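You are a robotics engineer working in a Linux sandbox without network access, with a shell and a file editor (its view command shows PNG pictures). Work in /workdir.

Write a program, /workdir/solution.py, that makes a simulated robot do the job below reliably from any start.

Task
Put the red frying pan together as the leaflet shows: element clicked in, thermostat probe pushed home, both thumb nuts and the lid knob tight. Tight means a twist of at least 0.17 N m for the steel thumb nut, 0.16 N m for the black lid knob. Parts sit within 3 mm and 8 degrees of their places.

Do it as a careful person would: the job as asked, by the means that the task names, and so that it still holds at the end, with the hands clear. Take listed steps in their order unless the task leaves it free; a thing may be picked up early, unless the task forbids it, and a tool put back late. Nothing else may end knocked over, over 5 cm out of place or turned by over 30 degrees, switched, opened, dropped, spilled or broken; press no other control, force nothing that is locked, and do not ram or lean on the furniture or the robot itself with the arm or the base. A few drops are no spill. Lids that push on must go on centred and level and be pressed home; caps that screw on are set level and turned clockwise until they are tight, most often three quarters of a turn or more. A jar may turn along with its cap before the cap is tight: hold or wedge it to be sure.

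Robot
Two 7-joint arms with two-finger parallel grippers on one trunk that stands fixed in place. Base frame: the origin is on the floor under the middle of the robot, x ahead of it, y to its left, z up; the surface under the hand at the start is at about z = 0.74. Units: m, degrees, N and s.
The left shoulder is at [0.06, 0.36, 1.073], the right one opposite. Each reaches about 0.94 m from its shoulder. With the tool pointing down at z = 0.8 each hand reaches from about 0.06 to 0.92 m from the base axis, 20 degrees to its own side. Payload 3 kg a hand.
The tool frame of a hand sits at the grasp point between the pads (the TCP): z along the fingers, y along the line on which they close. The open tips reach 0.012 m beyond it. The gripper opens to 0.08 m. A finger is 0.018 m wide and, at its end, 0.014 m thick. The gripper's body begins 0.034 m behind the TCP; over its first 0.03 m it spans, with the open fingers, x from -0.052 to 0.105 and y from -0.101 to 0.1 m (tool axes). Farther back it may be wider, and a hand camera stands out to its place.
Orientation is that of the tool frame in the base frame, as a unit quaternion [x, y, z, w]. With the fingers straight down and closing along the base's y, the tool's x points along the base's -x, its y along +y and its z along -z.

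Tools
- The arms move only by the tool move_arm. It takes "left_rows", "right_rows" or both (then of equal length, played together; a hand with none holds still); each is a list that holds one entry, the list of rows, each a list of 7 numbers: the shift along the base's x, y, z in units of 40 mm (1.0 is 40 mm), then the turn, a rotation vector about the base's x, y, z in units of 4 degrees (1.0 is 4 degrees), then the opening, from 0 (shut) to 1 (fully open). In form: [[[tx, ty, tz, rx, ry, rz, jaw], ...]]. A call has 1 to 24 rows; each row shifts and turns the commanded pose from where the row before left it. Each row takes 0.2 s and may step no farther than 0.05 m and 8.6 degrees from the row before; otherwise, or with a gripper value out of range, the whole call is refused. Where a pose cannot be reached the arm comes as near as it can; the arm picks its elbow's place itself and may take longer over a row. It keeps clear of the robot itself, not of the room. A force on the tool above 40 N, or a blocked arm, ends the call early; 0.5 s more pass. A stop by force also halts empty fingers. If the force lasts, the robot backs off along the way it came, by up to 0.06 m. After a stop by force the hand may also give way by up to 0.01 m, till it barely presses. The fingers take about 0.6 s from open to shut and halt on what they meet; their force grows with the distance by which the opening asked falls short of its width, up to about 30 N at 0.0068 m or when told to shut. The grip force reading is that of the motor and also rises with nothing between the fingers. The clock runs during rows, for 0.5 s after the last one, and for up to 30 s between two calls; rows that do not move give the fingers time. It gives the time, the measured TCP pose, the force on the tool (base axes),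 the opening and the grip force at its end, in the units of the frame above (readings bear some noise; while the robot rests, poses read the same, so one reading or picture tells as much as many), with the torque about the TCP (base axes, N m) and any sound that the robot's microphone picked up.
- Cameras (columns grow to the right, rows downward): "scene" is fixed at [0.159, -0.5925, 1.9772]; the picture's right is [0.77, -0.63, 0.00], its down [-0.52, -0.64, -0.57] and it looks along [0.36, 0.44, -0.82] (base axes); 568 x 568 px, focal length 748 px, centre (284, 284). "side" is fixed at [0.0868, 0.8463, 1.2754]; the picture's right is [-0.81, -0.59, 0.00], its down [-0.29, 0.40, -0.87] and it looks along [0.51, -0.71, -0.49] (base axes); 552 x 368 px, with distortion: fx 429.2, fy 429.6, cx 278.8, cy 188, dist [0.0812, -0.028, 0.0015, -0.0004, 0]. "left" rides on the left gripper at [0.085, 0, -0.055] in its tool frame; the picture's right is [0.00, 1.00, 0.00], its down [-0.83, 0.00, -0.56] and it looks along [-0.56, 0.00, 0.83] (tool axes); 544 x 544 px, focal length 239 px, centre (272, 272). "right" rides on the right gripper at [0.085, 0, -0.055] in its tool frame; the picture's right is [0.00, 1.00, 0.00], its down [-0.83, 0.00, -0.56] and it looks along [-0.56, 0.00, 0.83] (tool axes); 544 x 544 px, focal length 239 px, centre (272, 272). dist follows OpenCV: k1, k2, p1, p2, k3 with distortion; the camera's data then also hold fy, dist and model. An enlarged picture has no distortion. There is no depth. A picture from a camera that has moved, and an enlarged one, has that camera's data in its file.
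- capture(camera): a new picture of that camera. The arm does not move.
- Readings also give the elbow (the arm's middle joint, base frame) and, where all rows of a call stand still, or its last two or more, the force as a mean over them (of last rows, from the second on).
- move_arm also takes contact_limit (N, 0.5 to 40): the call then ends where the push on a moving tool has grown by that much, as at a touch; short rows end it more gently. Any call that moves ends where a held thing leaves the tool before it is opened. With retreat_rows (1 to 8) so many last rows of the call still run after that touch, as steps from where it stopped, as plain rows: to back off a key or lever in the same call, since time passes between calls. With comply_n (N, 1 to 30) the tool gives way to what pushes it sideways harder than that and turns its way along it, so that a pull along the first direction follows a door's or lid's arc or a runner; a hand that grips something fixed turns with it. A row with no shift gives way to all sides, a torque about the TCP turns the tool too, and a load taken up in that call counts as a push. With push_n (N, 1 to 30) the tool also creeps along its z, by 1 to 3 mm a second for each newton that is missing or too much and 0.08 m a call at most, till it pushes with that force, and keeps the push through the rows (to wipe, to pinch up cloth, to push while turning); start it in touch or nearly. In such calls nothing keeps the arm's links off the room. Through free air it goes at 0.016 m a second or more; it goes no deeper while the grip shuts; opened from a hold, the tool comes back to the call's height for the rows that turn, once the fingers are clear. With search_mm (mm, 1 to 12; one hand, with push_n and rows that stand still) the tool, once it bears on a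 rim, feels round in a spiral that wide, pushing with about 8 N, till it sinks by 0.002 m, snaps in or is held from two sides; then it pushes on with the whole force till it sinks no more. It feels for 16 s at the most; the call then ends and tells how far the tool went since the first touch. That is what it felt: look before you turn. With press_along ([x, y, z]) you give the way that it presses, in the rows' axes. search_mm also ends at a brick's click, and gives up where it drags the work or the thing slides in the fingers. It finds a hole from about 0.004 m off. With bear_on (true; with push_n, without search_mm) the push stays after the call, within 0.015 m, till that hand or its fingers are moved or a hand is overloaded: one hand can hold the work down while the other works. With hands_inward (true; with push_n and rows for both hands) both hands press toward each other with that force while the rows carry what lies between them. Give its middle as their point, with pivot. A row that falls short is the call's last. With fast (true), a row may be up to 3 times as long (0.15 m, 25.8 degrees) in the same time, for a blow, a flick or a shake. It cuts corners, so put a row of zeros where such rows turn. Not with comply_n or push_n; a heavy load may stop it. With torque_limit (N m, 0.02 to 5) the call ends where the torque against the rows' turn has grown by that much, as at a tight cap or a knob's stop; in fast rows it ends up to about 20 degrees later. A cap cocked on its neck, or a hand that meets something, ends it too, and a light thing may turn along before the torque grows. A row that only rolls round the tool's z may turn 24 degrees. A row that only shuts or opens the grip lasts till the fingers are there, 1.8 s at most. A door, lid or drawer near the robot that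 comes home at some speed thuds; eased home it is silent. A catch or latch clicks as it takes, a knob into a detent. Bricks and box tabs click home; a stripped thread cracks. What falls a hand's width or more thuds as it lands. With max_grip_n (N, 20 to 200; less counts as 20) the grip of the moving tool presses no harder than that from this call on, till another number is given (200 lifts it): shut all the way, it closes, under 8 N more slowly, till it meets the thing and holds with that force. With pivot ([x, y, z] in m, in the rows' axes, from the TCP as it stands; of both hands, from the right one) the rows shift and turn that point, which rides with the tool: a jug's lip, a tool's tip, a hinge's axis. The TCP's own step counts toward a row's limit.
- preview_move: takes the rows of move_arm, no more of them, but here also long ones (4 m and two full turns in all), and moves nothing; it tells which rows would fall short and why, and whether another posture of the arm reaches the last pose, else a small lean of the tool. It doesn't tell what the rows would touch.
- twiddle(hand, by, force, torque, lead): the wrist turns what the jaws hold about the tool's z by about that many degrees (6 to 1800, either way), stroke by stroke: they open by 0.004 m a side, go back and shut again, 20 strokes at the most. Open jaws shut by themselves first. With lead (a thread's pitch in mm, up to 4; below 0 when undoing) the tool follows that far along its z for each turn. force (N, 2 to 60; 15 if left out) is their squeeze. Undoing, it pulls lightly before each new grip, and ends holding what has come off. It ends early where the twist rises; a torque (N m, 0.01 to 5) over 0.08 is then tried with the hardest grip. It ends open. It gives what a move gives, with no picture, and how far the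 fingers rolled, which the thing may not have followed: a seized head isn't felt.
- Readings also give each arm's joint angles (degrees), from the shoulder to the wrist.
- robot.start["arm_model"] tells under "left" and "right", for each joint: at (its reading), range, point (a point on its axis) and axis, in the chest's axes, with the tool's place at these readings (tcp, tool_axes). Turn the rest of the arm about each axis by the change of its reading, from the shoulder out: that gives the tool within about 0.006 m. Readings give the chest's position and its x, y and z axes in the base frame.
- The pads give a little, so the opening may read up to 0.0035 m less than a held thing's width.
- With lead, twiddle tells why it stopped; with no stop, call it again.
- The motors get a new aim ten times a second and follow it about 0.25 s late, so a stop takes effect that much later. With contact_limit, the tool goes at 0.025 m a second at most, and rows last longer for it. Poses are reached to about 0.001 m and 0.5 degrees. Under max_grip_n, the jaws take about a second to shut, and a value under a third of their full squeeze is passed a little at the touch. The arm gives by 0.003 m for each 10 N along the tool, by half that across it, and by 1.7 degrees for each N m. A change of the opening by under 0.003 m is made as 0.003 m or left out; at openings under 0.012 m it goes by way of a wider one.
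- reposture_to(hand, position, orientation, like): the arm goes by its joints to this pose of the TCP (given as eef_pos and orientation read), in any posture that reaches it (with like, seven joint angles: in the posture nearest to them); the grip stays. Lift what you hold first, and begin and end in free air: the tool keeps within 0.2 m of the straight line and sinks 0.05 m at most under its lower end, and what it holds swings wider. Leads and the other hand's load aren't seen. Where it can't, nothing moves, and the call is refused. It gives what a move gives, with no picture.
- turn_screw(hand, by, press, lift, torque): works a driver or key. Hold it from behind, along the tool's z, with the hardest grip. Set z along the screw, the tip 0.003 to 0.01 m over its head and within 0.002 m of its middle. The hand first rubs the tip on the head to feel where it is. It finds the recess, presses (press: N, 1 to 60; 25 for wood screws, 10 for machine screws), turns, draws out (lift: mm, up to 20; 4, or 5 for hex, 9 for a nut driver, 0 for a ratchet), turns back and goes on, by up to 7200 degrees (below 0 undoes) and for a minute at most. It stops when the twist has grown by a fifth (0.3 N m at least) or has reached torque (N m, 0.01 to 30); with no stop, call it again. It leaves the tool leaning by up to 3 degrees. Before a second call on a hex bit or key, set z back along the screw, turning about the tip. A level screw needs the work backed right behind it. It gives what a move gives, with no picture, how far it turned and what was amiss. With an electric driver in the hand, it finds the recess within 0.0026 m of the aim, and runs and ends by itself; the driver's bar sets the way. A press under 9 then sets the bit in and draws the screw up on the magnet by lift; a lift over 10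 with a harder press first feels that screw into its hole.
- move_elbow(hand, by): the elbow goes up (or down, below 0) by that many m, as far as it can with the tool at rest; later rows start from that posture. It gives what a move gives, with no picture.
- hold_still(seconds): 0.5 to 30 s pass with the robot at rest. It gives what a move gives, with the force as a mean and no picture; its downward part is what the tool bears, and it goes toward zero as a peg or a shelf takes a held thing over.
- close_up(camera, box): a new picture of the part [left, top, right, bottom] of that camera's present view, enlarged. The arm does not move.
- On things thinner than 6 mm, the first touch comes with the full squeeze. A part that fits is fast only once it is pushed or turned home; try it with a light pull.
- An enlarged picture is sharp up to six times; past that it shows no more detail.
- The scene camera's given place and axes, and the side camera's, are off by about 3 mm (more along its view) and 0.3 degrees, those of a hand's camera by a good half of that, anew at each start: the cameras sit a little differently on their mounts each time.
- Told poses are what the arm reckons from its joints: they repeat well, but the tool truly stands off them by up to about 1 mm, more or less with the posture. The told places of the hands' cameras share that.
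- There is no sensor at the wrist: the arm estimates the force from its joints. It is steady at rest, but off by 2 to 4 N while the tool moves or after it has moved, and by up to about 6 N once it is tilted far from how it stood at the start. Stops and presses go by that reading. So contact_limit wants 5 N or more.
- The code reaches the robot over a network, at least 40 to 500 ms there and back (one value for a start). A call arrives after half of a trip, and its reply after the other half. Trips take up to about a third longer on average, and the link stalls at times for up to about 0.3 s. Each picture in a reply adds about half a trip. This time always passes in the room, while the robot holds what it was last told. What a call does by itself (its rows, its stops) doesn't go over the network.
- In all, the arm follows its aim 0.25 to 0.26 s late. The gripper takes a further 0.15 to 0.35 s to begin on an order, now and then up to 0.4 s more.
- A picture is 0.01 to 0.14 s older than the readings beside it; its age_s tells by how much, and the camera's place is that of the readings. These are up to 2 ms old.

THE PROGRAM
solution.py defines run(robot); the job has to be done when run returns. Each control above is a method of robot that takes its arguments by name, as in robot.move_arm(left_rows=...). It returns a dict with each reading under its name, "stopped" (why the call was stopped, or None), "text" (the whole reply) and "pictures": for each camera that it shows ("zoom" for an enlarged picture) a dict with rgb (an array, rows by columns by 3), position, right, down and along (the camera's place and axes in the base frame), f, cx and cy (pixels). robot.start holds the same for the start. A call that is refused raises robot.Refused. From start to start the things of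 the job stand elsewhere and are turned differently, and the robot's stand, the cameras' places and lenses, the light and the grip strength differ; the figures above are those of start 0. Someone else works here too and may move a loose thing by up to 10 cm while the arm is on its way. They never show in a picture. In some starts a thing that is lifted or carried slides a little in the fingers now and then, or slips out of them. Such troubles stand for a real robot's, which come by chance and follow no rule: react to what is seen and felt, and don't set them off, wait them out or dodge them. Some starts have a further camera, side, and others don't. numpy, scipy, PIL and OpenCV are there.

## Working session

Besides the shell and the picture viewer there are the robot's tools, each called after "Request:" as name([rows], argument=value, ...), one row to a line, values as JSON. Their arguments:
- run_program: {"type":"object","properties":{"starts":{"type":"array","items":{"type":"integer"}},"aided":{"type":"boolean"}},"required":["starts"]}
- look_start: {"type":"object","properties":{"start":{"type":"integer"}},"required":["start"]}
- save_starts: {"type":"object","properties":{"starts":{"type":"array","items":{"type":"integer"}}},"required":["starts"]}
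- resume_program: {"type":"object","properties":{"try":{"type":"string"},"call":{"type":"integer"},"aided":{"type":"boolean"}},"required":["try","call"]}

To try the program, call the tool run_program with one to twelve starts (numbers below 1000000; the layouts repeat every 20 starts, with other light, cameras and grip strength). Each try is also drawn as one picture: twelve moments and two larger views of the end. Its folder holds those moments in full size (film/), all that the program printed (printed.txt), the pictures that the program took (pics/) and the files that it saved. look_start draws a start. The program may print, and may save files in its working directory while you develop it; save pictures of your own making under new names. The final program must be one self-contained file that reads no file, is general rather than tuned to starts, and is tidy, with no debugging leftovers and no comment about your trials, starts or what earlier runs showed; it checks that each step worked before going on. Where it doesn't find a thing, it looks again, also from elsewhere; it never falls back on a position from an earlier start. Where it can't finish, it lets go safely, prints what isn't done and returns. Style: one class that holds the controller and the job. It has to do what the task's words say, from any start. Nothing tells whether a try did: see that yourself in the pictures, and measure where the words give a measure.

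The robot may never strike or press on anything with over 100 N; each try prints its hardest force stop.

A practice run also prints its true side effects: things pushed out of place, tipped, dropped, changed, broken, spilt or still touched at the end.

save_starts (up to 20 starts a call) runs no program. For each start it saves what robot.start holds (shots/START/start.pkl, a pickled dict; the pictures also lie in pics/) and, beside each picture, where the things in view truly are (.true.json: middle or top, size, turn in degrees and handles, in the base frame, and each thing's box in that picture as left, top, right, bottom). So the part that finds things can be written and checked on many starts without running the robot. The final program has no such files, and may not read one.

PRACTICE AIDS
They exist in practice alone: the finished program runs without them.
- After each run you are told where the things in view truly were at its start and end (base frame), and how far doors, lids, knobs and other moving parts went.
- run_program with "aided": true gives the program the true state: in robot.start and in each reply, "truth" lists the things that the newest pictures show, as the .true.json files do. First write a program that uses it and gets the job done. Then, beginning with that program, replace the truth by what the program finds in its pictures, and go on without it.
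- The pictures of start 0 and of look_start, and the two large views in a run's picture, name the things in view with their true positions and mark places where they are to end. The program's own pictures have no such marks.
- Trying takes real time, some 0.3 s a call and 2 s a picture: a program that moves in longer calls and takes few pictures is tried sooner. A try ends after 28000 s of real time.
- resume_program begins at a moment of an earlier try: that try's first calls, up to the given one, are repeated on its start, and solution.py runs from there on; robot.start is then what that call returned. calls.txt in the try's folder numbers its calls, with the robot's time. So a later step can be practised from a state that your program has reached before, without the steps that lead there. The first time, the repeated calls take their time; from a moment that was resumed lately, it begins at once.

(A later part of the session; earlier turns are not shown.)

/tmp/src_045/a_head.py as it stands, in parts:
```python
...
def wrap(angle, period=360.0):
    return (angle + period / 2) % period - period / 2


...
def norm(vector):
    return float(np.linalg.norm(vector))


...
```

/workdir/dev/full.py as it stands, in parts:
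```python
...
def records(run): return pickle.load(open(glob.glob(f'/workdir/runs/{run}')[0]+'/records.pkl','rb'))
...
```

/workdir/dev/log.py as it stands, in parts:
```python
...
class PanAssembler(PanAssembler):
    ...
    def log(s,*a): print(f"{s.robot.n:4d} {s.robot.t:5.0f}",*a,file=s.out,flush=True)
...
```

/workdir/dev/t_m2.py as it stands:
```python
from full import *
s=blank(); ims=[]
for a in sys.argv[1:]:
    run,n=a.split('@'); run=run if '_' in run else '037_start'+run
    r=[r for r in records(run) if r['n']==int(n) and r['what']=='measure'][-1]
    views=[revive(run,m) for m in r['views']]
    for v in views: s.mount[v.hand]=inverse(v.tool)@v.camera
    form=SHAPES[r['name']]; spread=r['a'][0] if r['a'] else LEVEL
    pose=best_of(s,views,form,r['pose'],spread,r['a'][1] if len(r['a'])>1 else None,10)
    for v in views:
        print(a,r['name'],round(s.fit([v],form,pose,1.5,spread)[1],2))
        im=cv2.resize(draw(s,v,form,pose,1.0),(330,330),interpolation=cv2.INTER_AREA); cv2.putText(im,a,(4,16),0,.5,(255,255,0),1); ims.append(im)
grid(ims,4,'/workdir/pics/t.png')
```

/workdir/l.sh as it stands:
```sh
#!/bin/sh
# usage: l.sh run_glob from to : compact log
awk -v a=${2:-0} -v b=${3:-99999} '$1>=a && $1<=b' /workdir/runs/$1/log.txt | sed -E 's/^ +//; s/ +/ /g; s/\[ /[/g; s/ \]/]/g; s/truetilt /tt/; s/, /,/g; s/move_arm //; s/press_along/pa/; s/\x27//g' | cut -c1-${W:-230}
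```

```bash
cd /workdir; awk '/fit_part second nut/{f=1} f' runs/045_start72/log.txt | sed -E 's/^ +//; s/ +/ /g; s/\[ /[/g' | cut -c1-300 | head -60
```

```text
344 992 == fit_part second nut real 1551
344 992 TURN_UP nut [599. -213.1 757.6] y-158.5 t179.0
346 1002 M nut [346] sup 1.00 [598.5 -213.8 744.4] y-8.5 t0.1 d[-0.6 -0.6 -13.2] err [0.5 -0.8 0.4] y-0.0 truetilt 0
346 1002 MT tumbled nut [346] sup 0.77 [599.4 -215.4 755.3] y-8.5 t178.9 d[0.4 -2.3 -2.3] err [1.4 -2.4 11.3] y0.0 truetilt 0
348 1011 GO FAILED [598.5 -213.7 696.4] y-8.5 t0.1 at [619.9 -178.4 1013.8] y-9.5 t94.5 [109.2, 98.9, -82.4, 124.4, 163.4, 7.3, -62.3] ['row 1 (row 1: joint 2, 5 at its end (1 is at the shoulder); short by 0.004 m and 8.0 degrees)']
348 1011 SETBACK the right hand fell short
348 1011 BACK_OFF
350 1015 twisted right [620.1 -178.1 1053.4] y-9.4 t94.6 [109. 94. -86. 126. 158. 8. -63.] [18. 8. 0. 147. 0. -34. 27.]
350 1015 == fit_part second nut real 1568
350 1015 TURN_UP nut [599. -213.1 757.6] y-8.5 t179.0
351 1022 twisted right [620.1 -178.1 1053.4] y-9.5 t94.5 [109. 94. -86. 126. 158. 8. -63.] [18. 8. 0. 147. 0. -34. 27.]
352 1027 > reposture_to r {'position': [0.6201, -0.17809999999999998, 1.0934], 'orientation': [0.05901047528912825, 0.7321299646040997, -0.0580102977418549, 0.6761200219567916], 'like': [17.991901470065127, 3.823588655833527, 0.0, 146.4534087408302, 0.0, -29.35336789994618, 27.48057935676357]} [620.
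354 1031 M nut [354] sup 1.00 [598.5 -213.8 744.3] y-8.5 t0.1 d[-0.5 -0.7 -13.3] err [0.5 -0.8 0.3] y-0.0 truetilt 0
354 1031 MT tumbled nut [354] sup 0.80 [599.4 -215.5 755.2] y-8.6 t178.7 d[0.4 -2.3 -2.4] err [1.4 -2.5 11.2] y0.0 truetilt 0
356 1038 GO FAILED [598.5 -213.8 696.3] y-8.5 t0.1 at [624.3 -171.4 1010.9] y-8.7 t118.5 [9.3, 68.4, 1.5, 24.6, 26.9, 143.7, 32.4] ['row 1 (row 1: the arm is stretched; short by 0.003 m and 7.0 degrees)']
356 1038 SETBACK the right hand fell short
356 1038 BACK_OFF
358 1041 GO FAILED [624.2 -171.4 1051. ] y-8.5 t118.5 at [622.2 -173.2 1030. ] y-8.7 t118.5 [5.1, 65.9, 15.5, 27.7, 17.3, 142.8, 36.1] ['row 3 (row 3: the arm is stretched; short by 0.011 m and 0.0 degrees)']
359 1041 REFUSED reposture_to was refused: it found no way there; nothing moved
359 1041 BACK_OFF
361 1045 GO FAILED [622.2 -172.9 1070. ] y-8.7 t118.5 at [621.5 -172.6 1040.2] y-8.7 t118.9 [4.4, 66.1, 18.8, 26.2, 15.4, 143.7, 37.6] ['row 2 (row 2: the arm is stretched; short by 0.01 m and 0.0 degrees)']
362 1045 REFUSED reposture_to was refused: it found no way there; nothing moved
362 1045 BACK_OFF
364 1049 GO FAILED [621.4 -172.6 1080.2] y-8.7 t118.9 at [619.6 -173.4 1049.2] y-8.6 t119.0 [4.8, 67.7, 19.6, 22.0, 15.6, 146.1, 39.1] ['row 2 (row 2: the arm is stretched; short by 0.011 m and 0.0 degrees)']
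365 1049 REFUSED reposture_to was refused: it found no way there; nothing moved
365 1049 BACK_OFF
367 1053 GO FAILED [619.6 -173.4 1089. ] y-8.6 t119.0 at [618.1 -173.7 1058.6] y-8.7 t118.9 [3.3, 64.8, 22.0, 26.6, 14.2, 144.7, 39.4] ['row 2 (row 2: the arm is stretched; short by 0.011 m and 0.0 degrees)']
368 1053 REFUSED reposture_to was refused: it found no way there; nothing moved
368 1053 BACK_OFF
370 1057 GO FAILED [618.2 -173.5 1098.6] y-8.7 t119.0 at [615.9 -173.8 1067.7] y-8.8 t118.8 [2.1, 64.2, 25.6, 27.3, 12.4, 144.9, 41.4] ['row 2 (row 2: the arm is stretched; short by 0.011 m and 0.0 degrees)']
371 1057 REFUSED reposture_to was refused: it found no way there; nothing moved
371 1057 BACK_OFF
373 1061 GO FAILED [616. -173.7 1100. ] y-8.7 t118.8 at [613.8 -174.9 1077.5] y-8.7 t118.8 [2.0, 64.7, 27.6, 25.2, 11.7, 146.4, 42.8] ['row 2 (row 2: the arm is stretched; short by 0.012 m and 0.0 degrees)']
374 1061 REFUSED reposture_to was refused: it found no way there; nothing moved
374 1061 BACK_OFF
378 1067 GO FAILED [613.9 -174.9 1100. ] y-8.7 t118.8 at [611. -176.3 1091.5] y-8.9 t119.0 [2.1, 64.4, 28.0, 23.6, 12.2, 147.9, 44.3] ['row 1 (row 1: the arm is stretched; short by 0.009 m and 0.0 degrees)']
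379 1067 REFUSED reposture_to was refused: it found no way there; nothing moved
379 1067 BACK_OFF
382 1076 END real 1607
```

```bash
cd /workdir; W=260 ./l.sh 045_start72 22 66; W=260 ./l.sh 045_start72 215 246
```

```text
22 73 M stand [20,22] sup 0.79 [530.3 -5.5 741.9] y-84.0 t0.0 d[0.2 -0.6 1.9] err [1. 0.5 1.9] y-0.0 tt0
22 73 set_aside nut [585.3 -211.1 744.] y0.0 t0.0
22 73 fetch nut right grip [0. 0. 15.] y-0.0 t180.0 w 23.7
24 83 M nut [24] sup 1.00 [585.2 -211.6 744.6] y135.0 t0.0 d[-0.1 -0.5 0.6] err [0.2 0.4 0.6] y-0.0 tt0
26 86 M nut [24,26] sup 1.00 [584.9 -211.8 745.2] y135.0 t0.0 d[-0.4 -0.2 0.7] err [-0.1 0.2 1.2] y-0.0 tt0
32 96 M nut [32] sup 0.97 [584.2 -212.2 779.8] y135.0 t0.1 d[-0. -0.1 -1.] err [0.2 -0.2 0.8] y-0.0 tt0
32 96 held off [-0. -0. -1.3] [0. 0.1 -0.4] w 23.5
33 99 > r {} [586.3 -212. 876.3] y124.6 t179.8 F [-1.0,-0.4,0.9] T [-0.03,-0.08,0.05] w 0.0 STOP:w 5 (right hand): the held thing left the tool; the commanded pose is now the {heard: thud}
33 99 GO FAILED [599.6 -213.6 786.3] y0.4 t179.9 at [586.3 -212. 876.3] y124.6 t179.8 [-21.1,21.3,36.3,127.3,-20.5,37.2,-94.7] []
33 99 SETBACK the right hand was stopped on its way
33 99 BACK_OFF
35 103 LOCATE nut [586.4 -211.9 744.] y124.3 t0.0
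37 109 find nut 1 [[584.2 -212.4 744.] y-0.0 t0.0 err [0.2 0.6 0.] y-0.0 tt0]
41 115 M nut [39,41] sup 0.76 [583.7 -212.6 744.9] y0.0 t0.4 d[-0.4 -0.2 0.9] err [-0.3 0.4 0.9] y0.0 tt0
41 115 attitude nut ([584.2 -212.1 758.] y77.0 t178.4,err [0.2 0.9 14.] y-0.0 tt0) 0.73 29
41 115 == fit_part dish real 412
45 134 M stand [43,45] sup 0.79 [530.1 -5.5 741.8] y-84.0 t0.0 d[-0.2 0.1 1.8] err [0.8 0.6 1.8] y-0.0 tt0
45 134 set_aside nut [583.7 -212.6 744.9] y0.0 t0.4
45 134 fetch nut right grip [0. 0. 15.] y-0.0 t180.0 w 23.7
47 144 M nut [47] sup 1.00 [583.8 -212.8 744.7] y135.0 t0.0 d[0.1 -0.2 -0.2] err [-0.2 0.2 0.7] y0.0 tt0
49 147 M nut [47,49] sup 1.00 [583.8 -212.7 745.] y135.0 t0.0 d[-0. 0.1 0.3] err [-0.2 0.3 1.] y-0.0 tt0
56 159 M nut [56] sup 1.00 [583.6 -213.1 780.] y135.0 t0.2 d[0.1 -0.2 -0.6] err [0.6 -0.1 1.] y0.0 tt0
56 159 held off [-0.2 -0.1 0.1] [-0. 0.2 -0.3] w 23.5
59 167 M nut [59] sup 0.93 [600.3 -213.2 768.9] y0.1 t0.4 d[0.4 0. -2.1] err [0.3 -0.2 0.9] y-0.0 tt0
59 167 held off [0.1 -0. -2.] [0. 0.2 -0.3] w 23.5
63 175 > r {contact_limit: 6.0} [599. -213.6 761.5] y0.6 t179.7 F [0.1,-0.5,1.2] T [0.08,0.18,0.03] w 23.5 STOP:w 5 (right hand): the force on the tool changed by as much as was asked; the 
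63 175 touch_down 0.5 xy [-0.4 0.]
63 175 let_go [599.2 -213.6 744.5] y0.2 t0.3
65 179 aside True [599.2 -213.6 744.5] y0.2 t0.3
216 510 M nut [216] sup 1.00 [598.7 -213.4 744.5] y-14.8 t0.0 d[-0.5 0.2 0.1] err [0.7 -0.4 0.5] y-0.0 tt0
218 513 M nut [216,218] sup 0.76 [598.6 -213.6 744.7] y-14.8 t0.0 d[-0.1 -0.2 0.2] err [0.6 -0.6 0.7] y0.0 tt0
218 513 MT nut [216,218] sup 0.74 [598.6 -213.6 744.7] y-14.8 t0.1 d[-0.1 -0.2 0.2] err [0.6 -0.6 0.7] y0.0 tt0
223 527 > r {} [598.1 -213.4 794.4] y-14.4 t179.8 F [0.3,-1.2,1.8] T [0.14,0.06,0.0] w 14.4 STOP:w 4 (right hand): the held thing left the tool; the commanded pose is now the 
223 527 GO FAILED [598.5 -213.4 794.6] y-14.5 t179.8 at [598.1 -213.4 794.4] y-14.4 t179.8 [7.9,29.3,6.7,124.6,-7.7,26.5,35.2] []
223 527 SETBACK the right hand was stopped on its way
223 527 BACK_OFF
225 531 LOCATE nut [598.2 -213.6 744.] y-14.6 t0.0
227 535 find nut 1 [[598. -213.1 744.] y0.0 t0.0 err [-0. -0.1 0.] y0.0 tt0]
231 541 M nut [229,231] sup 0.69 [598.1 -213.3 745.] y0.0 t0.4 d[0.1 -0.2 1.] err [0.1 -0.3 1.] y0.0 tt0
231 541 attitude nut ([598.6 -212.8 757.9] y77.0 t178.9,err [0.6 0.2 13.9] y0.0 tt0) 0.72 12
235 561 M nut [233,235] sup 0.69 [598.1 -213.3 745.3] y0.0 t0.4 d[-0.1 0.3 1.3] err [0.1 -0.3 1.3] y0.0 tt0
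235 561 attitude nut ([598.6 -212.9 758.4] y-95.4 t178.5,err [0.6 0.1 14.4] y0.0 tt0) 0.66 11
239 580 M nut [237,239] sup 0.10 [590.6 -191.1 746.8] y-0.0 t2.7 d[6.4 0.6 2.8] err [-7.4 21.9 2.8] y-0.0 tt0
239 580 attitude nut ([599. -213.1 757.6] y-158.5 t179.0,err [1. -0.1 13.6] y-0.0 tt0) 0.73 13
239 580 == fit_part first nut real 1076
243 605 M handle [241,243] sup 0.92 [518. 106.5 819.1] y96.0 t1.5 d[0.7 -0.3 0.6] err [1. -0.6 2.1] y0.0 tt1
243 605 M stud [241,243] sup 0.89 [518.1 106.2 854.5] y95.9 t0.0 d[-1.2 0.2 0.5] 
243 605 fetch nut right grip [0. 0. 16.8] y-0.0 t166.0 w 23.7
245 612 M nut [245] sup 1.00 [528. -218.8 744.3] y-60.0 t0.0 d[-0.3 -0.4 0.3] err [-0. 0.2 0.3] y-0.0 tt0
```

```bash
cd /workdir; W=250 ./l.sh 045_start85 455 700 | grep -v " M \| MT \|roll 5\|held off" | cut -c1-250 | sed -E 's/STOP:[^{]*passed its limit[^{]*/STOP40 /; s/STOP:[^{]*torque[^{]*/STOPT /; s/STOP:[^{]*changed[^{]*/STOPC /'; grep -h "passed its" runs/045_start{82,93,80,76,87}/log.txt | grep -v SETBACK | sed -E 's/^ +//; s/ +/ /g; s/\[ /[/g; s/STOP:[^{]*/STOP /' | cut -c1-260
```

```text
456 1199 twisted left [487.5 93.7 932.9] y-69.9 t177.2 [-52. 56. 90. 132. -66. 68. 6.] [32. 4. 0. 137. 0. 37. -38.]
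457 1202 twisted left [487.3 93.6 1039.9] y-69.9 t177.2 [-56. 54. 104. 127. -56. 78. 2.] [32. -6. 0. 131. 0. 53. -38.]
458 1207 > reposture_to l {position: [0.4873,0.0936,1.0799],orientation: [0.5730945684063243,0.8191351684551128,0.018002970735277204,0.016002640653579737],like: [31.94145859006817,-8.852536246739708,0.0,127.91799806280801,0.0,59.02831805792775,-38.00
481 1279 > twiddle l {by: 120.0,force: 60.0,lead: 1.0,torque: 0.17} [488. 95.6 903.6] y-36.1 t179.6 F [-2.0,-1.2,-1.4] T [0.01,-0.28,-0.06] w 38.0 STOP40 {fingers rolled: 21.
482 1281 SETBACK the turning was the force on the tool passed its limit at 40 N (the readings are from after the stop); the commanded pose is now the measured one
482 1281 BACK_OFF
484 1284 == fit_part knob real 2033
508 1357 > twiddle l {by: 120.0,force: 60.0,lead: 1.0,torque: 0.17} [488.4 94.9 902.5] y-65.3 t179.3 F [-0.6,-1.7,-0.4] T [-0.07,0.07,-0.18] w 38.0 STOP40 {fingers rolled: 41
509 1359 SETBACK the turning was the force on the tool passed its limit at 40 N (the readings are from after the stop); the commanded pose is now the measured one
509 1359 BACK_OFF
511 1362 == fit_part knob real 2143
563 1534 > l {push_n: 22.0,pa: [0.0,0.0,-1.0]} [488.7 95.2 902.4] y-35.0 t179.8 F [-7.9,3.5,21.6] T [0.04,0.21,-0.14] w 38.0 
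564 1538 > l {push_n: 22.0,torque_limit: 0.45} [488.3 94.8 902.4] y-60.7 t179.7 F [-7.8,5.3,22.4] T [-0.23,0.19,0.07] w 38.0 
565 1539 > l {push_n: 22.0,torque_limit: 0.45} [488.3 94.7 902.4] y-65.5 t179.7 F [-8.4,4.0,22.6] T [0.01,0.19,0.08] w 38.0 
566 1540 > l {push_n: 22.0,torque_limit: 0.45} [488.2 94.7 902.4] y-70.7 t179.7 F [-8.8,3.5,21.4] T [0.05,0.11,-0.06] w 38.0 
567 1541 > l {push_n: 22.0,torque_limit: 0.45} [488.1 94.6 902.4] y-75.7 t179.7 F [-8.7,1.2,22.4] T [0.27,0.23,-0.22] w 38.0 
568 1542 > l {push_n: 22.0,torque_limit: 0.45} [488.1 94.6 902.3] y-80.7 t179.7 F [-9.3,3.3,24.1] T [0.1,0.12,-0.07] w 38.0 
569 1544 > l {push_n: 22.0,torque_limit: 0.45} [488. 94.6 902.3] y-85.9 t179.6 F [-7.8,1.7,22.4] T [-0.06,0.2,0.06] w 38.0 
570 1546 wring_knob False
576 1553 inspect knob True [0.5 -0.5 0.5] tilt 0.0
576 1553 SETBACK the knob isnt fast yet
576 1553 BACK_OFF
578 1556 == fit_part knob real 2465
591 1588 > twiddle l {by: 120.0,force: 60.0,lead: 1.0,torque: 0.17} [488.2 95.8 902.2] y-70.3 t179.8 F [-2.4,0.8,-1.3] T [-0.18,-0.45,-0.2] w 38.0 STOP40 {fingers rolled: 60.
592 1590 SETBACK the turning was the force on the tool passed its limit at 40 N (the readings are from after the stop); the commanded pose is now the measured one
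592 1590 BACK_OFF
594 1594 == fit_part knob real 2511
615 1651 > twiddle l {by: 120.0,force: 60.0,lead: 1.0,torque: 0.17} [487. 95.9 900.9] y-9.6 t180.0 F [-1.7,-1.3,-1.8] T [-0.07,-0.23,-0.01] w 38.2 STOP40 {fingers rolled: 0.0
616 1653 SETBACK the turning was the force on the tool passed its limit at 40 N (the readings are from after the stop); the commanded pose is now the measured one
616 1653 BACK_OFF
618 1656 == fit_part knob real 2586
644 1744 > twiddle l {by: 120.0,force: 60.0,lead: 1.0,torque: 0.17} [487.7 95.5 900.9] y-69.5 t179.6 F [-0.3,-1.7,-1.9] T [-0.17,0.03,0.04] w 38.0 STOP40 {fingers rolled: 60.
645 1746 SETBACK the turning was the force on the tool passed its limit at 40 N (the readings are from after the stop); the commanded pose is now the measured one
645 1746 BACK_OFF
647 1749 == fit_part knob real 2745
674 1839 > twiddle l {by: 120.0,force: 60.0,lead: 1.0,torque: 0.17} [488.3 95.1 901.8] y-35.2 t179.8 F [0.3,-2.3,-1.3] T [-0.07,0.05,0.02] w 38.0 STOP40 {fingers rolled: 11.0
675 1841 SETBACK the turning was the force on the tool passed its limit at 40 N (the readings are from after the stop); the commanded pose is now the measured one
675 1841 BACK_OFF
677 1844 == fit_part knob real 2916
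437 1185 > twiddle r {'by': 120.0, 'force': 60.0, 'lead': 1.0, 'torque': 0.17} [572.9 100.3 905. ] y47.6 t179.1 F [2.7, -1.0, 2.2] T [0.6, 0.69, -0.12] w 38.0 STOP {'fingers rolled': 82.0}
490 1304 > twiddle l {'by': 120.0, 'force': 60.0, 'lead': 1.0, 'torque': 0.17} [422.6 152.6 903.2] y-60.9 t179.6 F [-0.7, 1.0, -0.2] T [-0.08, -0.05, 0.0] w 37.9 STOP {'fingers rolled': 41.0}
606 1652 > twiddle l {'by': 120.0, 'force': 60.0, 'lead': 1.0, 'torque': 0.17} [424. 152.3 900.8] y-47.5 t179.6 F [-0.6, 1.5, -0.2] T [-0.01, -0.03, 0.0] w 38.2 STOP {'fingers rolled': 27.0}
514 1347 > move_arm r {'push_n': 22.0, 'press_along': [0.0, 0.0, -1.0]} [675.3 74.7 900.9] y121.2 t179.8 F [0.5, 1.3, 1.4] T [-0.01, 0.06, 0.01] w 38.2 STOP 
517 1398 > move_arm l {'contact_limit': 6.0} [372.2 86.8 788.4] y-1.6 t178.6 F [-1.1, -0.4, 0.3] T [0.03, -0.1, -0.28] w 43.7 STOP 
522 1551 > move_arm l {'contact_limit': 6.0} [395.7 225.4 788.3] y-42.8 t178.2 F [1.1, -0.8, 0.3] T [0.04, 0.21, -0.02] w 43.7 STOP 
```

```bash
cd /workdir/dev; cat > t_k.py <<'P'
from full import *
for run in sys.argv[1:]:
    print(run); last=None
    for r in records(run):
        if r['what']=='measure' and r['name']=='knob':
            T=r['views'][-1]['truth']; k=[t for t in T if 'knob' in t['name']]; l=[t for t in T if 'glass' in t['name']]
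            if k and l and k[0]['centre'][2]>.88:
                k,l=k[0],l[0]; row=(k['foot_top_z'],k['yaw'],l['yaw'],round(wrap(k['yaw']-l['yaw'])),l['foot_top_z'],k['tilt'],l['tilt'],k['centre'][:2])
                if row!=last: print('  ',r['n'],*row,'seen',r['result'][:3,3])
                last=row
P
python3 t_k.py 045_start85 045_start93 045_start80 045_start81 045_start82; cd ..; grep -h "wring_knob" runs/04[35]*/log.txt -H | sed -E 's/ +/ /g' | awk '{print $1,$2,$5}' | tr '\n' ';'
```

```text
045_start85
   450 [0.91, 0.942] 115.0 -55.0 170 [0.837, 0.889] 3 0 [0.488, 0.095] seen [486.7  94.3 911.3]
   460 [0.88, 0.91] 115.0 -55.0 170 [0.837, 0.889] 0 0 [0.488, 0.095] seen [487.4  94.8 879.8]
   486 [0.88, 0.91] -30.0 11.0 -41 [0.837, 0.889] 0 0 [0.489, 0.095] seen [488.3  95.5 879.1]
   513 [0.879, 0.909] 153.0 46.0 107 [0.837, 0.889] 0 0 [0.488, 0.095] seen [487.9  95.9 878.4]
   576 [0.877, 0.907] -144.0 -26.0 -118 [0.837, 0.889] 0 0 [0.488, 0.095] seen [487.9  95.3 877.5]
   596 [0.877, 0.907] 31.0 116.0 -85 [0.837, 0.889] 0 0 [0.487, 0.096] seen [486.8  95.9 877. ]
   620 [0.877, 0.907] 31.0 154.0 -123 [0.837, 0.889] 0 0 [0.488, 0.095] seen [487.3  95.5 876.8]
   649 [0.877, 0.907] 95.0 -83.0 178 [0.837, 0.889] 0 0 [0.488, 0.096] seen [488.   95.8 876.6]
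   679 [0.877, 0.907] -167.0 15.0 178 [0.837, 0.889] 0 0 [0.487, 0.096] seen [487.   95.6 876.8]
   719 [0.877, 0.907] -176.0 14.0 170 [0.837, 0.889] 0 0 [0.488, 0.095] seen [487.9  95.5 877.3]
045_start93
   457 [0.911, 0.941] 71.0 -49.0 120 [0.837, 0.889] 0 0 [0.422, 0.151] seen [422.2 150.7 911.9]
   465 [0.88, 0.91] 67.0 -54.0 121 [0.837, 0.889] 0 0 [0.422, 0.151] seen [422.1 151.3 880.1]
   495 [0.88, 0.91] 19.0 96.0 -77 [0.837, 0.889] 0 0 [0.422, 0.152] seen [421.9 152.6 879.6]
   575 [0.877, 0.907] 87.0 -136.0 -137 [0.837, 0.889] 0 0 [0.423, 0.152] seen [423.2 151.8 877.7]
   611 [0.877, 0.907] 64.0 -69.0 133 [0.837, 0.889] 0 0 [0.423, 0.153] seen [423.2 153.1 876.9]
   654 [0.877, 0.907] 25.0 -95.0 120 [0.837, 0.889] 0 0 [0.424, 0.152] seen [424.6 151.9 877.5]
045_start80
   442 [0.911, 0.941] -48.0 -70.0 22 [0.837, 0.889] 1 0 [0.675, 0.075] seen [675.9  73.9 912.2]
   450 [0.88, 0.91] -48.0 -70.0 22 [0.837, 0.889] 0 0 [0.676, 0.076] seen [675.8  74.1 880.7]
   527 [0.878, 0.908] 12.0 47.0 -35 [0.837, 0.889] 0 0 [0.676, 0.076] seen [677.1  75.1 878.4]
   593 [0.877, 0.907] 143.0 122.0 21 [0.837, 0.889] 0 0 [0.677, 0.076] seen [678.1  75.1 877.4]
045_start81
   441 [0.911, 0.942] 15.0 -63.0 78 [0.837, 0.889] 0 0 [0.531, 0.13] seen [531.4 130.2 912.2]
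   449 [0.88, 0.91] 16.0 -63.0 79 [0.837, 0.889] 0 0 [0.531, 0.13] seen [531.9 130.6 879.5]
   513 [0.877, 0.907] 113.0 34.0 79 [0.837, 0.889] 0 0 [0.532, 0.131] seen [533.1 130.6 876.7]
045_start82
   410 [0.912, 0.942] 53.0 -44.0 97 [0.837, 0.889] 1 0 [0.573, 0.098] seen [572.4  97.8 913.2]
   417 [0.88, 0.91] 53.0 -44.0 97 [0.837, 0.889] 0 0 [0.573, 0.1] seen [573.2  99.6 880.9]
   442 [0.88, 0.91] -174.0 -50.0 -124 [0.837, 0.889] 0 0 [0.574, 0.1] seen [574.   99.5 880.4]
   513 [0.877, 0.907] -9.0 -106.0 97 [0.837, 0.889] 0 0 [0.574, 0.101] seen [573.6 100.9 878. ]
runs/043_start54/log.txt: 600 True;runs/043_start59/log.txt: 492 True;runs/043_start63/log.txt: 496 True;runs/043_start64/log.txt: 479 False;runs/043_start64/log.txt: 538 True;runs/043_start75/log.txt: 551 True;runs/043_start77/log.txt: 529 True;runs/045_start76/log.txt: 492 True;runs/045_start78/log.txt: 594 True;runs/045_start80/log.txt: 521 False;runs/045_start80/log.txt: 588 True;runs/045_start81/log.txt: 508 True;runs/045_start82/log.txt: 508 True;runs/045_start85/log.txt: 570 False;runs/045_start85/log.txt: 714 True;runs/045_start86/log.txt: 561 True;runs/045_start87/log.txt: 493 True;runs/045_start88/log.txt: 508 True;runs/045_start91/log.txt: 546 True;runs/045_start93/log.txt: 569 False;runs/045_start93/log.txt: 648 True;
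```

```bash
cd /workdir; for r in 045_start87 045_start76; do awk '/fit_part probe/{f=1} f' runs/$r/log.txt | sed -E 's/^ +//; s/ +/ /g; s/\[ /[/g; s/STOP:[^{]*passed its limit/STOP40/; s/STOP:[^{]*changed[^{]*/STOPC /' | cut -c1-210 | head -24; done
```

```text
498 1498 == fit_part probe real 2218
504 1514 M port [502, 504] sup 0.93 [524.5 104.3 740.5] y-133.4 t0.0 d[0.1 1.6 0.5] 
504 1514 fetch probe left grip [0. -5. 21.5] y90.0 t180.0 w 43.7
506 1518 M probe [506] sup 0.86 [414.4 -224.7 743.2] y-90.1 t0.0 d[-0.7 -0.7 -0.8] err [-0.1 0.3 -0.8] y-0.1 truetilt 0
508 1522 M probe [506, 508] sup 0.83 [414.5 -224.4 742.7] y-90.1 t0.0 d[0.1 0.3 -0.5] err [0. 0.6 -1.3] y-0.1 truetilt 0
515 1535 M probe [515] sup 0.80 [414.1 -223.7 777.5] y-90.1 t1.6 d[-0.5 -0.1 0.9] err [0.6 0.3 -0.5] y-0.1 truetilt 0
515 1535 held off [0. -0.8 0.3] [-1.6 0.1 -0.1] w 43.7
518 1543 M probe [518] sup 0.78 [399.8 224.2 794.1] y-134.1 t0.0 d[-0.6 0.5 0.4] err [0.1 0.2 0.1] y-0.1 truetilt 2
518 1543 held off [0. -1.5 0.8] [-1.6 -0.2 -0.5] w 43.7
522 1551 > move_arm l {'contact_limit': 6.0} [395.7 225.4 788.3] y-42.8 t178.2 F [1.1, -0.8, 0.3] T [0.04, 0.21, -0.02] w 43.7 STOP40 at 62 N (the readings 
522 1551 touch_down -0.1 xy [-0.3 -0.4]
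523 1552 > move_arm l {'contact_limit': 6.0} [400.6 220.6 788.6] y-42.8 t178.3 F [-0.4, 1.1, 0.5] T [0.12, 0.18, -0.07] w 43.7 STOPC 
524 1560 > move_arm l {'push_n': 8.0, 'press_along': [0.72, -0.69, 0.0], 'search_mm': 3.0} [417.8 204.3 788.9] y-43.3 t178.8 F [-0.7, -0.6, 1.8] T [0.25, 0.06, -0.06] w 43.7 STOP:w 8 (left hand): it sank and be
525 1562 > move_arm l {'push_n': 8.0, 'press_along': [0.72, -0.69, 0.0]} [417.8 204.3 788.8] y-43.3 t178.9 F [-8.5, 6.8, 4.3] T [0.13, -0.08, -0.05] w 43.7 
526 1564 > move_arm l {'push_n': 11.0, 'press_along': [0.72, -0.69, 0.0]} [417.9 204.3 788.8] y-43.3 t179.0 F [-8.1, 6.7, 3.7] T [0.13, -0.08, 0.0] w 43.7 
526 1564 let_go [420.8 202. 768.1] y-133.8 t1.4
533 1575 M probe [531, 533] sup 0.82 [421.6 202.1 768.5] y-133.0 t2.0 d[0.8 0.1 0.7] err [1. 0.3 0.5] y0.0 truetilt 0
537 1584 M port [535, 537] sup 0.63 [525.4 103.9 740.6] y-133.1 t0.0 d[1.1 -0.1 0.6] 
537 1584 inspect probe True [-0.9 0.8 0.7] tilt 2.0
538 1592 END real 2325
498 1363 == fit_part probe real 2189
502 1369 M port [500, 502] sup 0.90 [543.6 81.9 740.8] y-91.8 t0.0 d[-0.6 -0.4 0.8] 
502 1369 fetch probe left grip [0. -5. 21.5] y90.0 t180.0 w 43.7
504 1373 M probe [504] sup 0.70 [452.6 -254.3 744.8] y-177.9 t0.0 d[-1.2 1.7 0.8] err [-1. 1.2 0.8] y0.1 truetilt 0
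504 1373 MT probe [504] sup 0.84 [453. -255.5 744.1] y-178.7 t1.7 d[-0.8 0.6 0.1] err [-0.6 0. 0.1] y-0.7 truetilt 0
506 1376 M probe [504, 506] sup 0.68 [453.2 -254.5 743.6] y-178.0 t0.0 d[0.2 1. -0.4] err [-0.4 1. -0.4] y0.0 truetilt 0
506 1376 MT probe [504, 506] sup 0.73 [453.2 -255.7 743.7] y-178.1 t1.4 d[0.2 -0.3 -0.4] err [-0.4 -0.2 -0.3] y-0.1 truetilt 0
511 1386 M probe [511] sup 0.85 [453.3 -255.1 778.3] y-177.8 t2.2 d[0.5 -1.3 0.3] err [-0.3 0.4 0.3] y0.2 truetilt 0
511 1386 held off [-0. 1.3 0.6] [-1.8 0.3 0.1] w 43.7
513 1391 M probe [513] sup 0.79 [370. 87.8 793.8] y-92.0 t0.2 d[-0.2 -0.1 0. ] err [-0.5 0.4 0.8] y0.0 truetilt 2
513 1391 held off [0.1 1.2 0.6] [-2. 0. -0.1] w 43.7
516 1396 > move_arm l {'contact_limit': 6.0} [364.3 87.3 788.2] y-1.4 t178.3 F [0.1, -1.5, 1.8] T [0.05, -0.12, 0.0] w 43.7 STOPC 
516 1396 touch_down -0.3 xy [0.1 -0. ]
517 1398 > move_arm l {'contact_limit': 6.0} [372.2 86.8 788.4] y-1.6 t178.6 F [-1.1, -0.4, 0.3] T [0.03, -0.1, -0.28] w 43.7 STOP40 at 40 N (the readings 
518 1418 > move_arm l {'push_n': 8.0, 'press_along': [1.0, -0.03, 0.0], 'search_mm': 3.0} [401.1 87.8 789.8] y-2.2 t179.1 F [-10.1, -1.8, -2.3] T [0.05, -0.03, -0.41] w 43.7 {'the left tool went since the first
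519 1420 > move_arm l {'push_n': 8.0, 'press_along': [1.0, -0.03, 0.0]} [401.2 87.8 789.8] y-2.2 t179.1 F [-7.7, -0.9, -2.3] T [0.07, -0.02, -0.46] w 43.7 
519 1420 let_go [407.7 87.6 769. ] y-92.3 t1.1
525 1427 M probe [523, 525] sup 0.93 [407.4 88.1 768.1] y-92.2 t2.0 d[-0.3 0.5 0.3] err [-0.1 0.7 0.1] y-0.2 truetilt 0
529 1433 M port [527, 529] sup 0.96 [550.2 82.9 740.7] y-92.0 t0.0 d[6.5 0.3 0.7] 
529 1433 inspect probe True [-0.2 0.9 0.3] tilt 2.0
530 1438 END real 2309
```

```bash
cd /workdir/dev; python3 t_m2.py 045_start72@231 045_start72@41 045_start76@506 045_start87@508; cat tune.py
```

```text
best 0.69 [ 598.1 -213.3  745. ] yaw 0.0 tilt 0.4
045_start72@231 nut 0.69
045_start72@231 nut 1.0
best 0.74 [ 583.7 -212.6  744.9] yaw 0.0 tilt 0.4
045_start72@41 nut 0.74
045_start72@41 nut 0.99
best 0.74 [ 453.2 -255.8  743.7] yaw -178.1 tilt 1.4
045_start76@506 probe 0.84
045_start76@506 probe 0.81
best 0.84 [ 414.5 -224.4  742.7] yaw -90.1 tilt 0.0
045_start87@508 probe 0.86
045_start87@508 probe 0.83
from full import *
def cases(runs,name,pick=lambda r:True):
    out=[]
    for run in [d.split('/')[-1] for g in runs for d in sorted(glob.glob('/workdir/runs/'+g))]:
        try: recs=records(run)
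        except Exception: continue
        for rec in recs:
            if rec['what']=='measure' and rec['name']==name and pick(rec):
                rec['run']=run; rec['v']=[revive(run,m) for m in rec['views']]; out.append(rec)
    return out
def setup(s,rec):
    for v in rec['v']: s.mount[v.hand]=inverse(v.tool)@v.camera
def truth_of(rec,kind,near):
    T=[(true_pose(kind,t),t) for v in rec['v'] for t in v.truth if NAMES[kind] in t['name']]
    return min(T,key=lambda e:norm((e[0]-near)[:3,3])) if T else (None,None)
def softscore(s,views,form,pose):
    tot=[]
    for v in views:
        e,n=s.edges_in_view(v,form,pose)
        if len(e)<5: continue
        _,w,st,px=s.match_edges(v,e,0.8); tot.append((np.exp(-(w/max(.6*px,.3))**2)*np.clip(st/.6,0,1)).mean())
    return np.mean(tot) if tot else 0
def tune(build,params,steps,recs,starts,spreads,rounds=3):
    s=blank(); poses=list(starts)
    def ev(p,keep=False):
        form=build(**p); tot=[]
        for i,rec in enumerate(recs):
            setup(s,rec); q,sup=s.fit(rec['v'],form,starts[i],1.5,spreads[i][0],spreads[i][1],poses[i])
            if keep: poses[i]=q; print('   ',rec['run'],rec['n'],show(q),round(sup,2),(q-starts[i])[:3,3])
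            tot.append(softscore(s,rec['v'],form,q))
        return np.mean(tot)
    best=ev(params,True); print('start',round(best,3))
    for r in range(rounds):
        for k,d in steps.items():
            for sign in (1,-1):
                gain=False
                while True:
                    p=dict(params); p[k]=round(p[k]+sign*d/(1+r),2); v=ev(p)
                    if v>best+1e-3: best,params,gain=v,p,True
                    else: break
                if gain: break
        print(r,round(best,3),params,flush=True)
    ev(params,True); return params
def picture(form,recs,starts,spreads,cols=2,size=700):
    s=blank(); ims=[]
    for rec,p,sp in zip(recs,starts,spreads):
        setup(s,rec); q,sup=s.fit(rec['v'],form,p,3,*sp); q,sup=s.fit(rec['v'],form,p,1.5,*sp,q)
        for v in rec['v']:
            im=draw(s,v,form,q,k=size/v.size,gain=.55); cv2.putText(im,f"{rec['run']} {v.n} {sup:.2f}",(5,20),0,0.6,(0,255,255),2); ims.append(im[:size,:size])
    grid(ims,cols,'/workdir/pics/t.png')
```

View /workdir/pics/t.png

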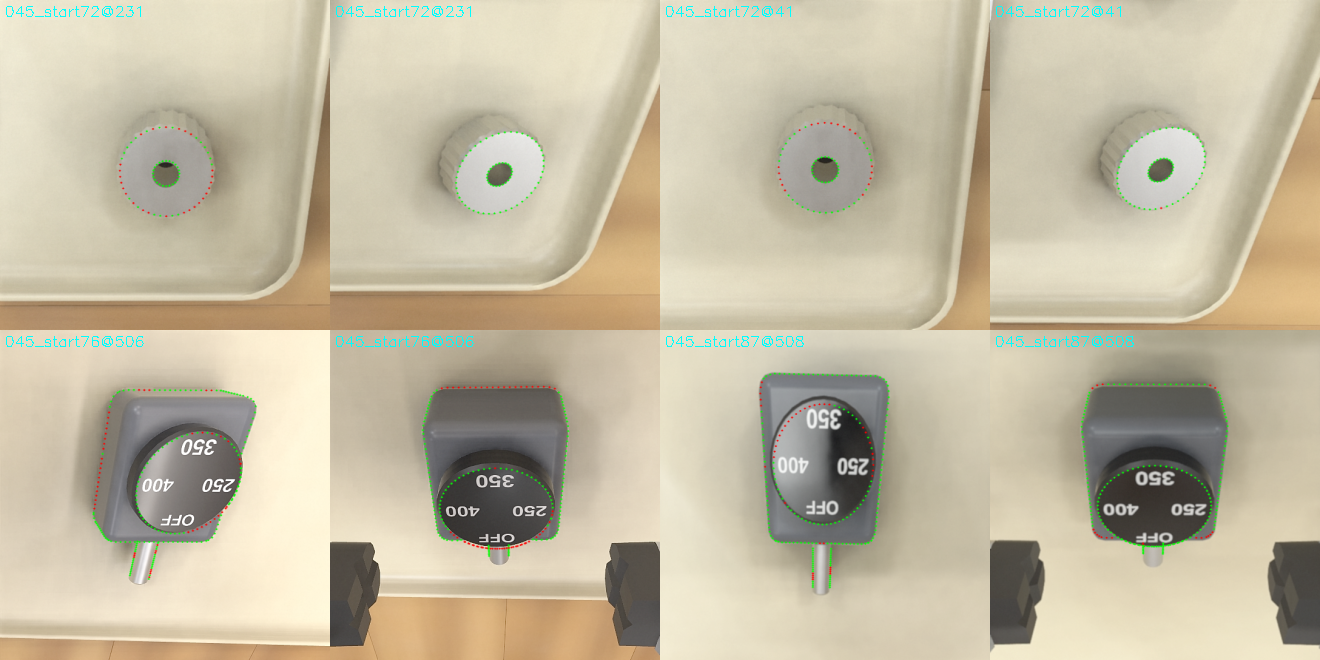

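```bash
cd /workdir; python3 - <<'P'
import re,glob,collections,numpy as np
G=collections.defaultdict(list);B=collections.defaultdict(list)
for f in glob.glob('runs/04[35]*/log.txt')+glob.glob('runs/037*/log.txt'):
    for l in open(f):
        m=re.search(r' (MT?) ([a-z ]+) \[([\d, ]+)\] sup ([\d.]+).* err \[([^\]]+)\] y(\S+) truetilt (\S+)',l)
        if m and m[1]=='M':
            e=np.linalg.norm([float(x) for x in m[5].split()]); (G if e<4 else B)[m[2]].append((float(m[4]),round(e),int(float(m[7]))))
for k in G: print(k,len(G[k]),'good low',[g[0] for g in sorted(G[k])[:7]],'bad high',sorted(B[k],reverse=True)[:7])
P
W=200 ./l.sh 045_start86 41 135 | grep -v "M socket\|M stand"; W=250 ./l.sh 045_start91 445 462
```

```text
stand 52 good low [0.61, 0.62, 0.63, 0.65, 0.65, 0.66, 0.66] bad high []
dish 105 good low [0.74, 0.75, 0.77, 0.79, 0.8, 0.8, 0.8] bad high [(0.96, 16, 10), (0.95, 20, 12), (0.94, 7, 4), (0.93, 20, 12), (0.93, 20, 12), (0.93, 20, 12), (0.93, 19, 12)]
element 197 good low [0.66, 0.67, 0.68, 0.69, 0.7, 0.7, 0.71] bad high []
pan 162 good low [0.53, 0.55, 0.59, 0.61, 0.61, 0.61, 0.63] bad high [(0.58, 4, 1)]
handle 483 good low [0.37, 0.37, 0.39, 0.4, 0.42, 0.71, 0.76] bad high [(0.96, 5, 5), (0.95, 4, 4), (0.94, 5, 5), (0.94, 5, 4), (0.92, 5, 5), (0.92, 5, 4), (0.92, 4, 4)]
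nut 462 good low [0.69, 0.69, 0.74, 0.74, 0.75, 0.76, 0.76] bad high [(1.0, 6, 0), (0.85, 5, 0), (0.74, 4, 0), (0.1, 23, 0)]
lid 135 good low [0.67, 0.72, 0.74, 0.74, 0.76, 0.77, 0.77] bad high [(0.08, 62, 0)]
knob 172 good low [0.82, 0.83, 0.83, 0.83, 0.84, 0.84, 0.84] bad high []
probe 116 good low [0.44, 0.63, 0.65, 0.68, 0.68, 0.68, 0.68] bad high [(0.94, 8, 9), (0.77, 28, 33), (0.77, 5, 4), (0.63, 8, 9)]
41 119 twisted right [239.2 -610.2 1120.2] y0.2 t179.9 [86. 55. -149. 151. 25. 81. -80.] [-54. -47. 0. 152. 0. 74. -55.]
45 126 fetch dish left grip [0. 65.6 20.5] y-0.0 t161.0 w 3.2
47 129 M dish [47] sup 0.97 [411.7 600.3 743.7] y-45.0 t0.0 d[-0.7 0.8 -0.3] err [-0.3 -0.7 -0.3] y-0.0 tt0
49 132 M dish [47,49] sup 0.97 [411.9 600.4 744.1] y-45.0 t0.1 d[0.2 0.1 0.4] err [-0.1 -0.6 0.1] y-0.0 tt0
55 139 M dish [55] sup 0.88 [412.9 600.2 775.5] y-45.0 t3.5 d[1.2 -0.2 -2.7] err [-0.1 -0.8 6.5] y-0.0 tt4
55 139 held off [0.5 1.5 -3.8] [3.5 0.4 0.1] w 2.0
57 144 M dish [57] sup 0.81 [469.7 232.1 837.4] y-50.2 t12.1 d[0.1 0.2 -0.3] err [1.7 0.1 20.4] y0.0 tt12
57 144 held off [0.4 1.6 -4.2] [3.8 0.4 0.1] w 2.0
61 152 touch_down -3.0 xy [-0.1 -0.8]
61 152 let_go [470. 231.1 781.] y-50.1 t11.6
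67 159 M dish [65,67] sup 0.78 [469.1 230. 780.7] y-50.1 t10.2 d[-0.9 -1.1 10.7] err [1.1 -0. 16.7] y0.0 tt10
67 159 MT dish [65,67] sup 0.79 [469. 230. 781.] y-50.1 t10.3 d[-1. -1. 11.] err [1. 0. 17.] y0.0 tt10
71 167 inspect dish False [-1.9 0.4 10.7] tilt 10.2
71 167 SETBACK the dish doesnt sit right
71 167 BACK_OFF
73 173 == fit_part dish real 481
73 173 fetch dish left grip [0. 65.6 20.5] y-0.0 t161.0 w 3.2
75 176 M dish [75] sup 0.45 [471.3 231.4 780.3] y-50.1 t0.0 d[2.2 1.5 -0.5] err [3.3 1.4 16.3] y0.0 tt10
75 176 MT dish [75] sup 0.78 [469.1 230. 780.9] y-50.1 t10.9 d[-0. 0.1 0.1] err [1.1 0. 16.9] y0.0 tt10
77 181 M dish [75,77] sup 0.23 [468. 230. 784.1] y-50.1 t0.0 d[-1.1 0. 3.3] err [-0. 0. 20.1] y-0.0 tt10
77 181 MT dish [75,77] sup 0.77 [469.2 230.3 780.9] y-50.1 t10.1 d[0.1 0.3 0.] err [1.2 0.3 16.9] y-0.0 tt10
80 191 > l {contact_limit: 8.0} [516.3 269.2 813.4] y-50.4 t170.8 F [-1.5,0.6,1.0] T [-0.02,-0.09,0.04] w 14.0 STOP:w 7 (left hand): the force on the tool changed by as much as was asked; the c 
83 194 M dish [83] sup 0.82 [470. 231.6 811.7] y-50.1 t13.5 d[1.2 1.7 -3.1] err [1. 0.6 22.7] y-0.0 tt14
83 194 held off [-0.7 1.3 -5.] [3.7 0. 0.2] w 2.0
89 202 M dish [89] sup 0.79 [469.9 232.1 837.1] y-50.3 t12.2 d[0.2 0.2 -0.3] err [0.9 1.1 20.1] y-0.0 tt12
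89 202 held off [-0.8 1.6 -5.4] [4.1 0. 0.2] w 2.0
93 210 touch_down -4.7 xy [-0.4 0.5]
93 210 let_go [469.6 232.5 779.3] y-50.2 t11.9
99 217 M dish [97,99] sup 0.79 [468.9 230.6 780.8] y-50.2 t10.2 d[-0.7 -1.8 10.8] err [0.9 -0.4 16.8] y-0.0 tt10
99 217 MT dish [97,99] sup 0.79 [468.9 230.7 781.] y-50.2 t10.3 d[-0.8 -1.7 11.] err [0.9 -0.3 17.] y0.0 tt10
103 225 inspect dish False [-1.2 0.9 10.8] tilt 10.2
103 225 SETBACK the dish doesnt sit right
103 225 BACK_OFF
105 231 == fit_part dish real 566
105 231 fetch dish left grip [0. 65.6 20.5] y-0.0 t161.0 w 3.2
107 233 M dish [107] sup 0.40 [470.6 232.1 780.3] y-50.2 t0.0 d[1.7 1.4 -0.5] err [2.6 1.1 16.3] y-0.0 tt10
107 233 MT dish [107] sup 0.79 [468.8 230.5 781.] y-50.2 t10.7 d[-0.2 -0.1 0.2] err [0.8 -0.5 17.] y0.0 tt10
109 238 M dish [107,109] sup 0.24 [467.9 230.7 784.4] y-50.2 t0.0 d[-0.9 0.2 3.4] err [-0.1 -0.3 20.4] y0.0 tt10
109 238 MT dish [107,109] sup 0.75 [468.9 231. 780.9] y-50.2 t10.1 d[0.1 0.4 -0.1] err [0.9 -0. 16.9] y0.0 tt10
116 251 M dish [116] sup 0.78 [470.2 232.4 811.2] y-50.3 t13.8 d[1.7 1.8 -3.8] err [1.2 0.4 23.2] y-0.0 tt14
116 251 held off [-0.4 1.6 -4.6] [3.7 0.2 -0.1] w 2.0
122 260 M dish [122] sup 0.79 [469.8 231.7 837.7] y-50.3 t12.6 d[0.1 -0. -0.6] err [0.8 0.7 21.7] y0.0 tt13
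122 260 held off [-0.4 1.5 -5.2] [4.1 0.2 -0.1] w 2.0
126 268 touch_down -4.4 xy [0.2 0.7]
126 268 let_go [470.2 232.8 779.6] y-50.2 t11.9
132 275 M dish [130,132] sup 0.80 [469.5 231.8 770.2] y-50.2 t0.2 d[-0.6 -1. 0.2] err [-0.5 -1.2 0.2] y0.0 tt0
132 275 inspect dish True [-0.4 0.3 0.2] tilt 0.2
132 275 == fit_part element real 638
448 1188 M lid [446,448] sup 0.84 [531. 56.9 837.3] y92.5 t0.1 d[-0.1 -0.4 -0.1] err [-0. -0.1 0.3] y-0.0 tt0
448 1188 inspect lid True [-0.4 -0.1 -0.1] tilt 0.1
448 1188 == fit_part knob real 1814
453 1202 M lid [451,453] sup 0.83 [531.3 56.4 836.7] y92.5 t0.0 d[0.4 -0.5 -0.7] err [0.3 -0.6 -0.3] y-0.0 tt0
453 1202 fetch knob left grip [0. 0. 26.8] y-0.0 t166.0 w 38.0
454 1210 GO FAILED [245.4 -393.4 853.] y-90.0 t180.0 at [285.8 -337. 869.2] y-87.9 t179.6 [42.5,55.7,42.5,77.3,-39.4,62.4,3.0] [row 17 (row 17: the arm would meet the other arm; short by 0.036 m and 1.0 degrees)]
454 1210 SETBACK the left hand fell short
454 1210 BACK_OFF
456 1213 == fit_part knob real 1829
```

```bash
cd /workdir; for d in runs/04[35]_*; do echo -n "$(basename $d) rep$(grep -c 'reposture_to' $d/log.txt): "; grep -E "push_n': 22.0, 'torque_limit|wring_knob" $d/log.txt | sed -E 's/.*wring_knob (.*)/\1;/; s/.* y(-?[0-9.]+) t.* T \[[^,]*,[^,]*, ([^]]*)\] w [0-9.]+ ?(STOP)?.*/\2\3/' | tr '\n' ' '; echo; done; grep -h "twisted" runs/045*/log.txt | grep -c "610\.\|609\."; grep -h "twisted" runs/043*/log.txt | grep -c "520\.\|519\."
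```

```text
043_start52 rep3: 
043_start54 rep1: 0.01STOP True; 
043_start59 rep0: 0.36 0.38 0.28 0.31 0.38 0.31 True; 
043_start62 rep0: 
043_start63 rep0: 0.05STOP True; 
043_start64 rep0: 0.02 0.11 0.09 0.08 0.05 0.05 False; 0.06STOP True; 
043_start65 rep0: 
043_start66 rep4: 
043_start71 rep0: 
043_start73 rep0: 
043_start75 rep5: 0.04STOP True; 
043_start77 rep0: 0.0STOP True; 
045_start72 rep8: 
045_start76 rep0: 0.3 0.3 0.27 0.19 0.19 0.13 True; 
045_start78 rep0: 0.19STOP True; 
045_start80 rep0: 0.05 0.02 0.04 -0.1 0.09 -0.03 False; 0.03STOP True; 
045_start81 rep1: 0.03STOP True; 
045_start82 rep0: -0.11STOP True; 
045_start85 rep1: 0.07 0.08 -0.06 -0.22 -0.07 0.06 False; 0.02STOP True; 
045_start86 rep2: 0.0STOP True; 
045_start87 rep0: 0.04STOP True; 
045_start88 rep0: 0.05STOP True; 
045_start91 rep0: -0.12STOP True; 
045_start93 rep2: 0.13 -0.01 0.06 0.04 0.1 0.05 False; 0.33 0.48 0.42 0.51 0.5 0.57 True; 
2
2
```

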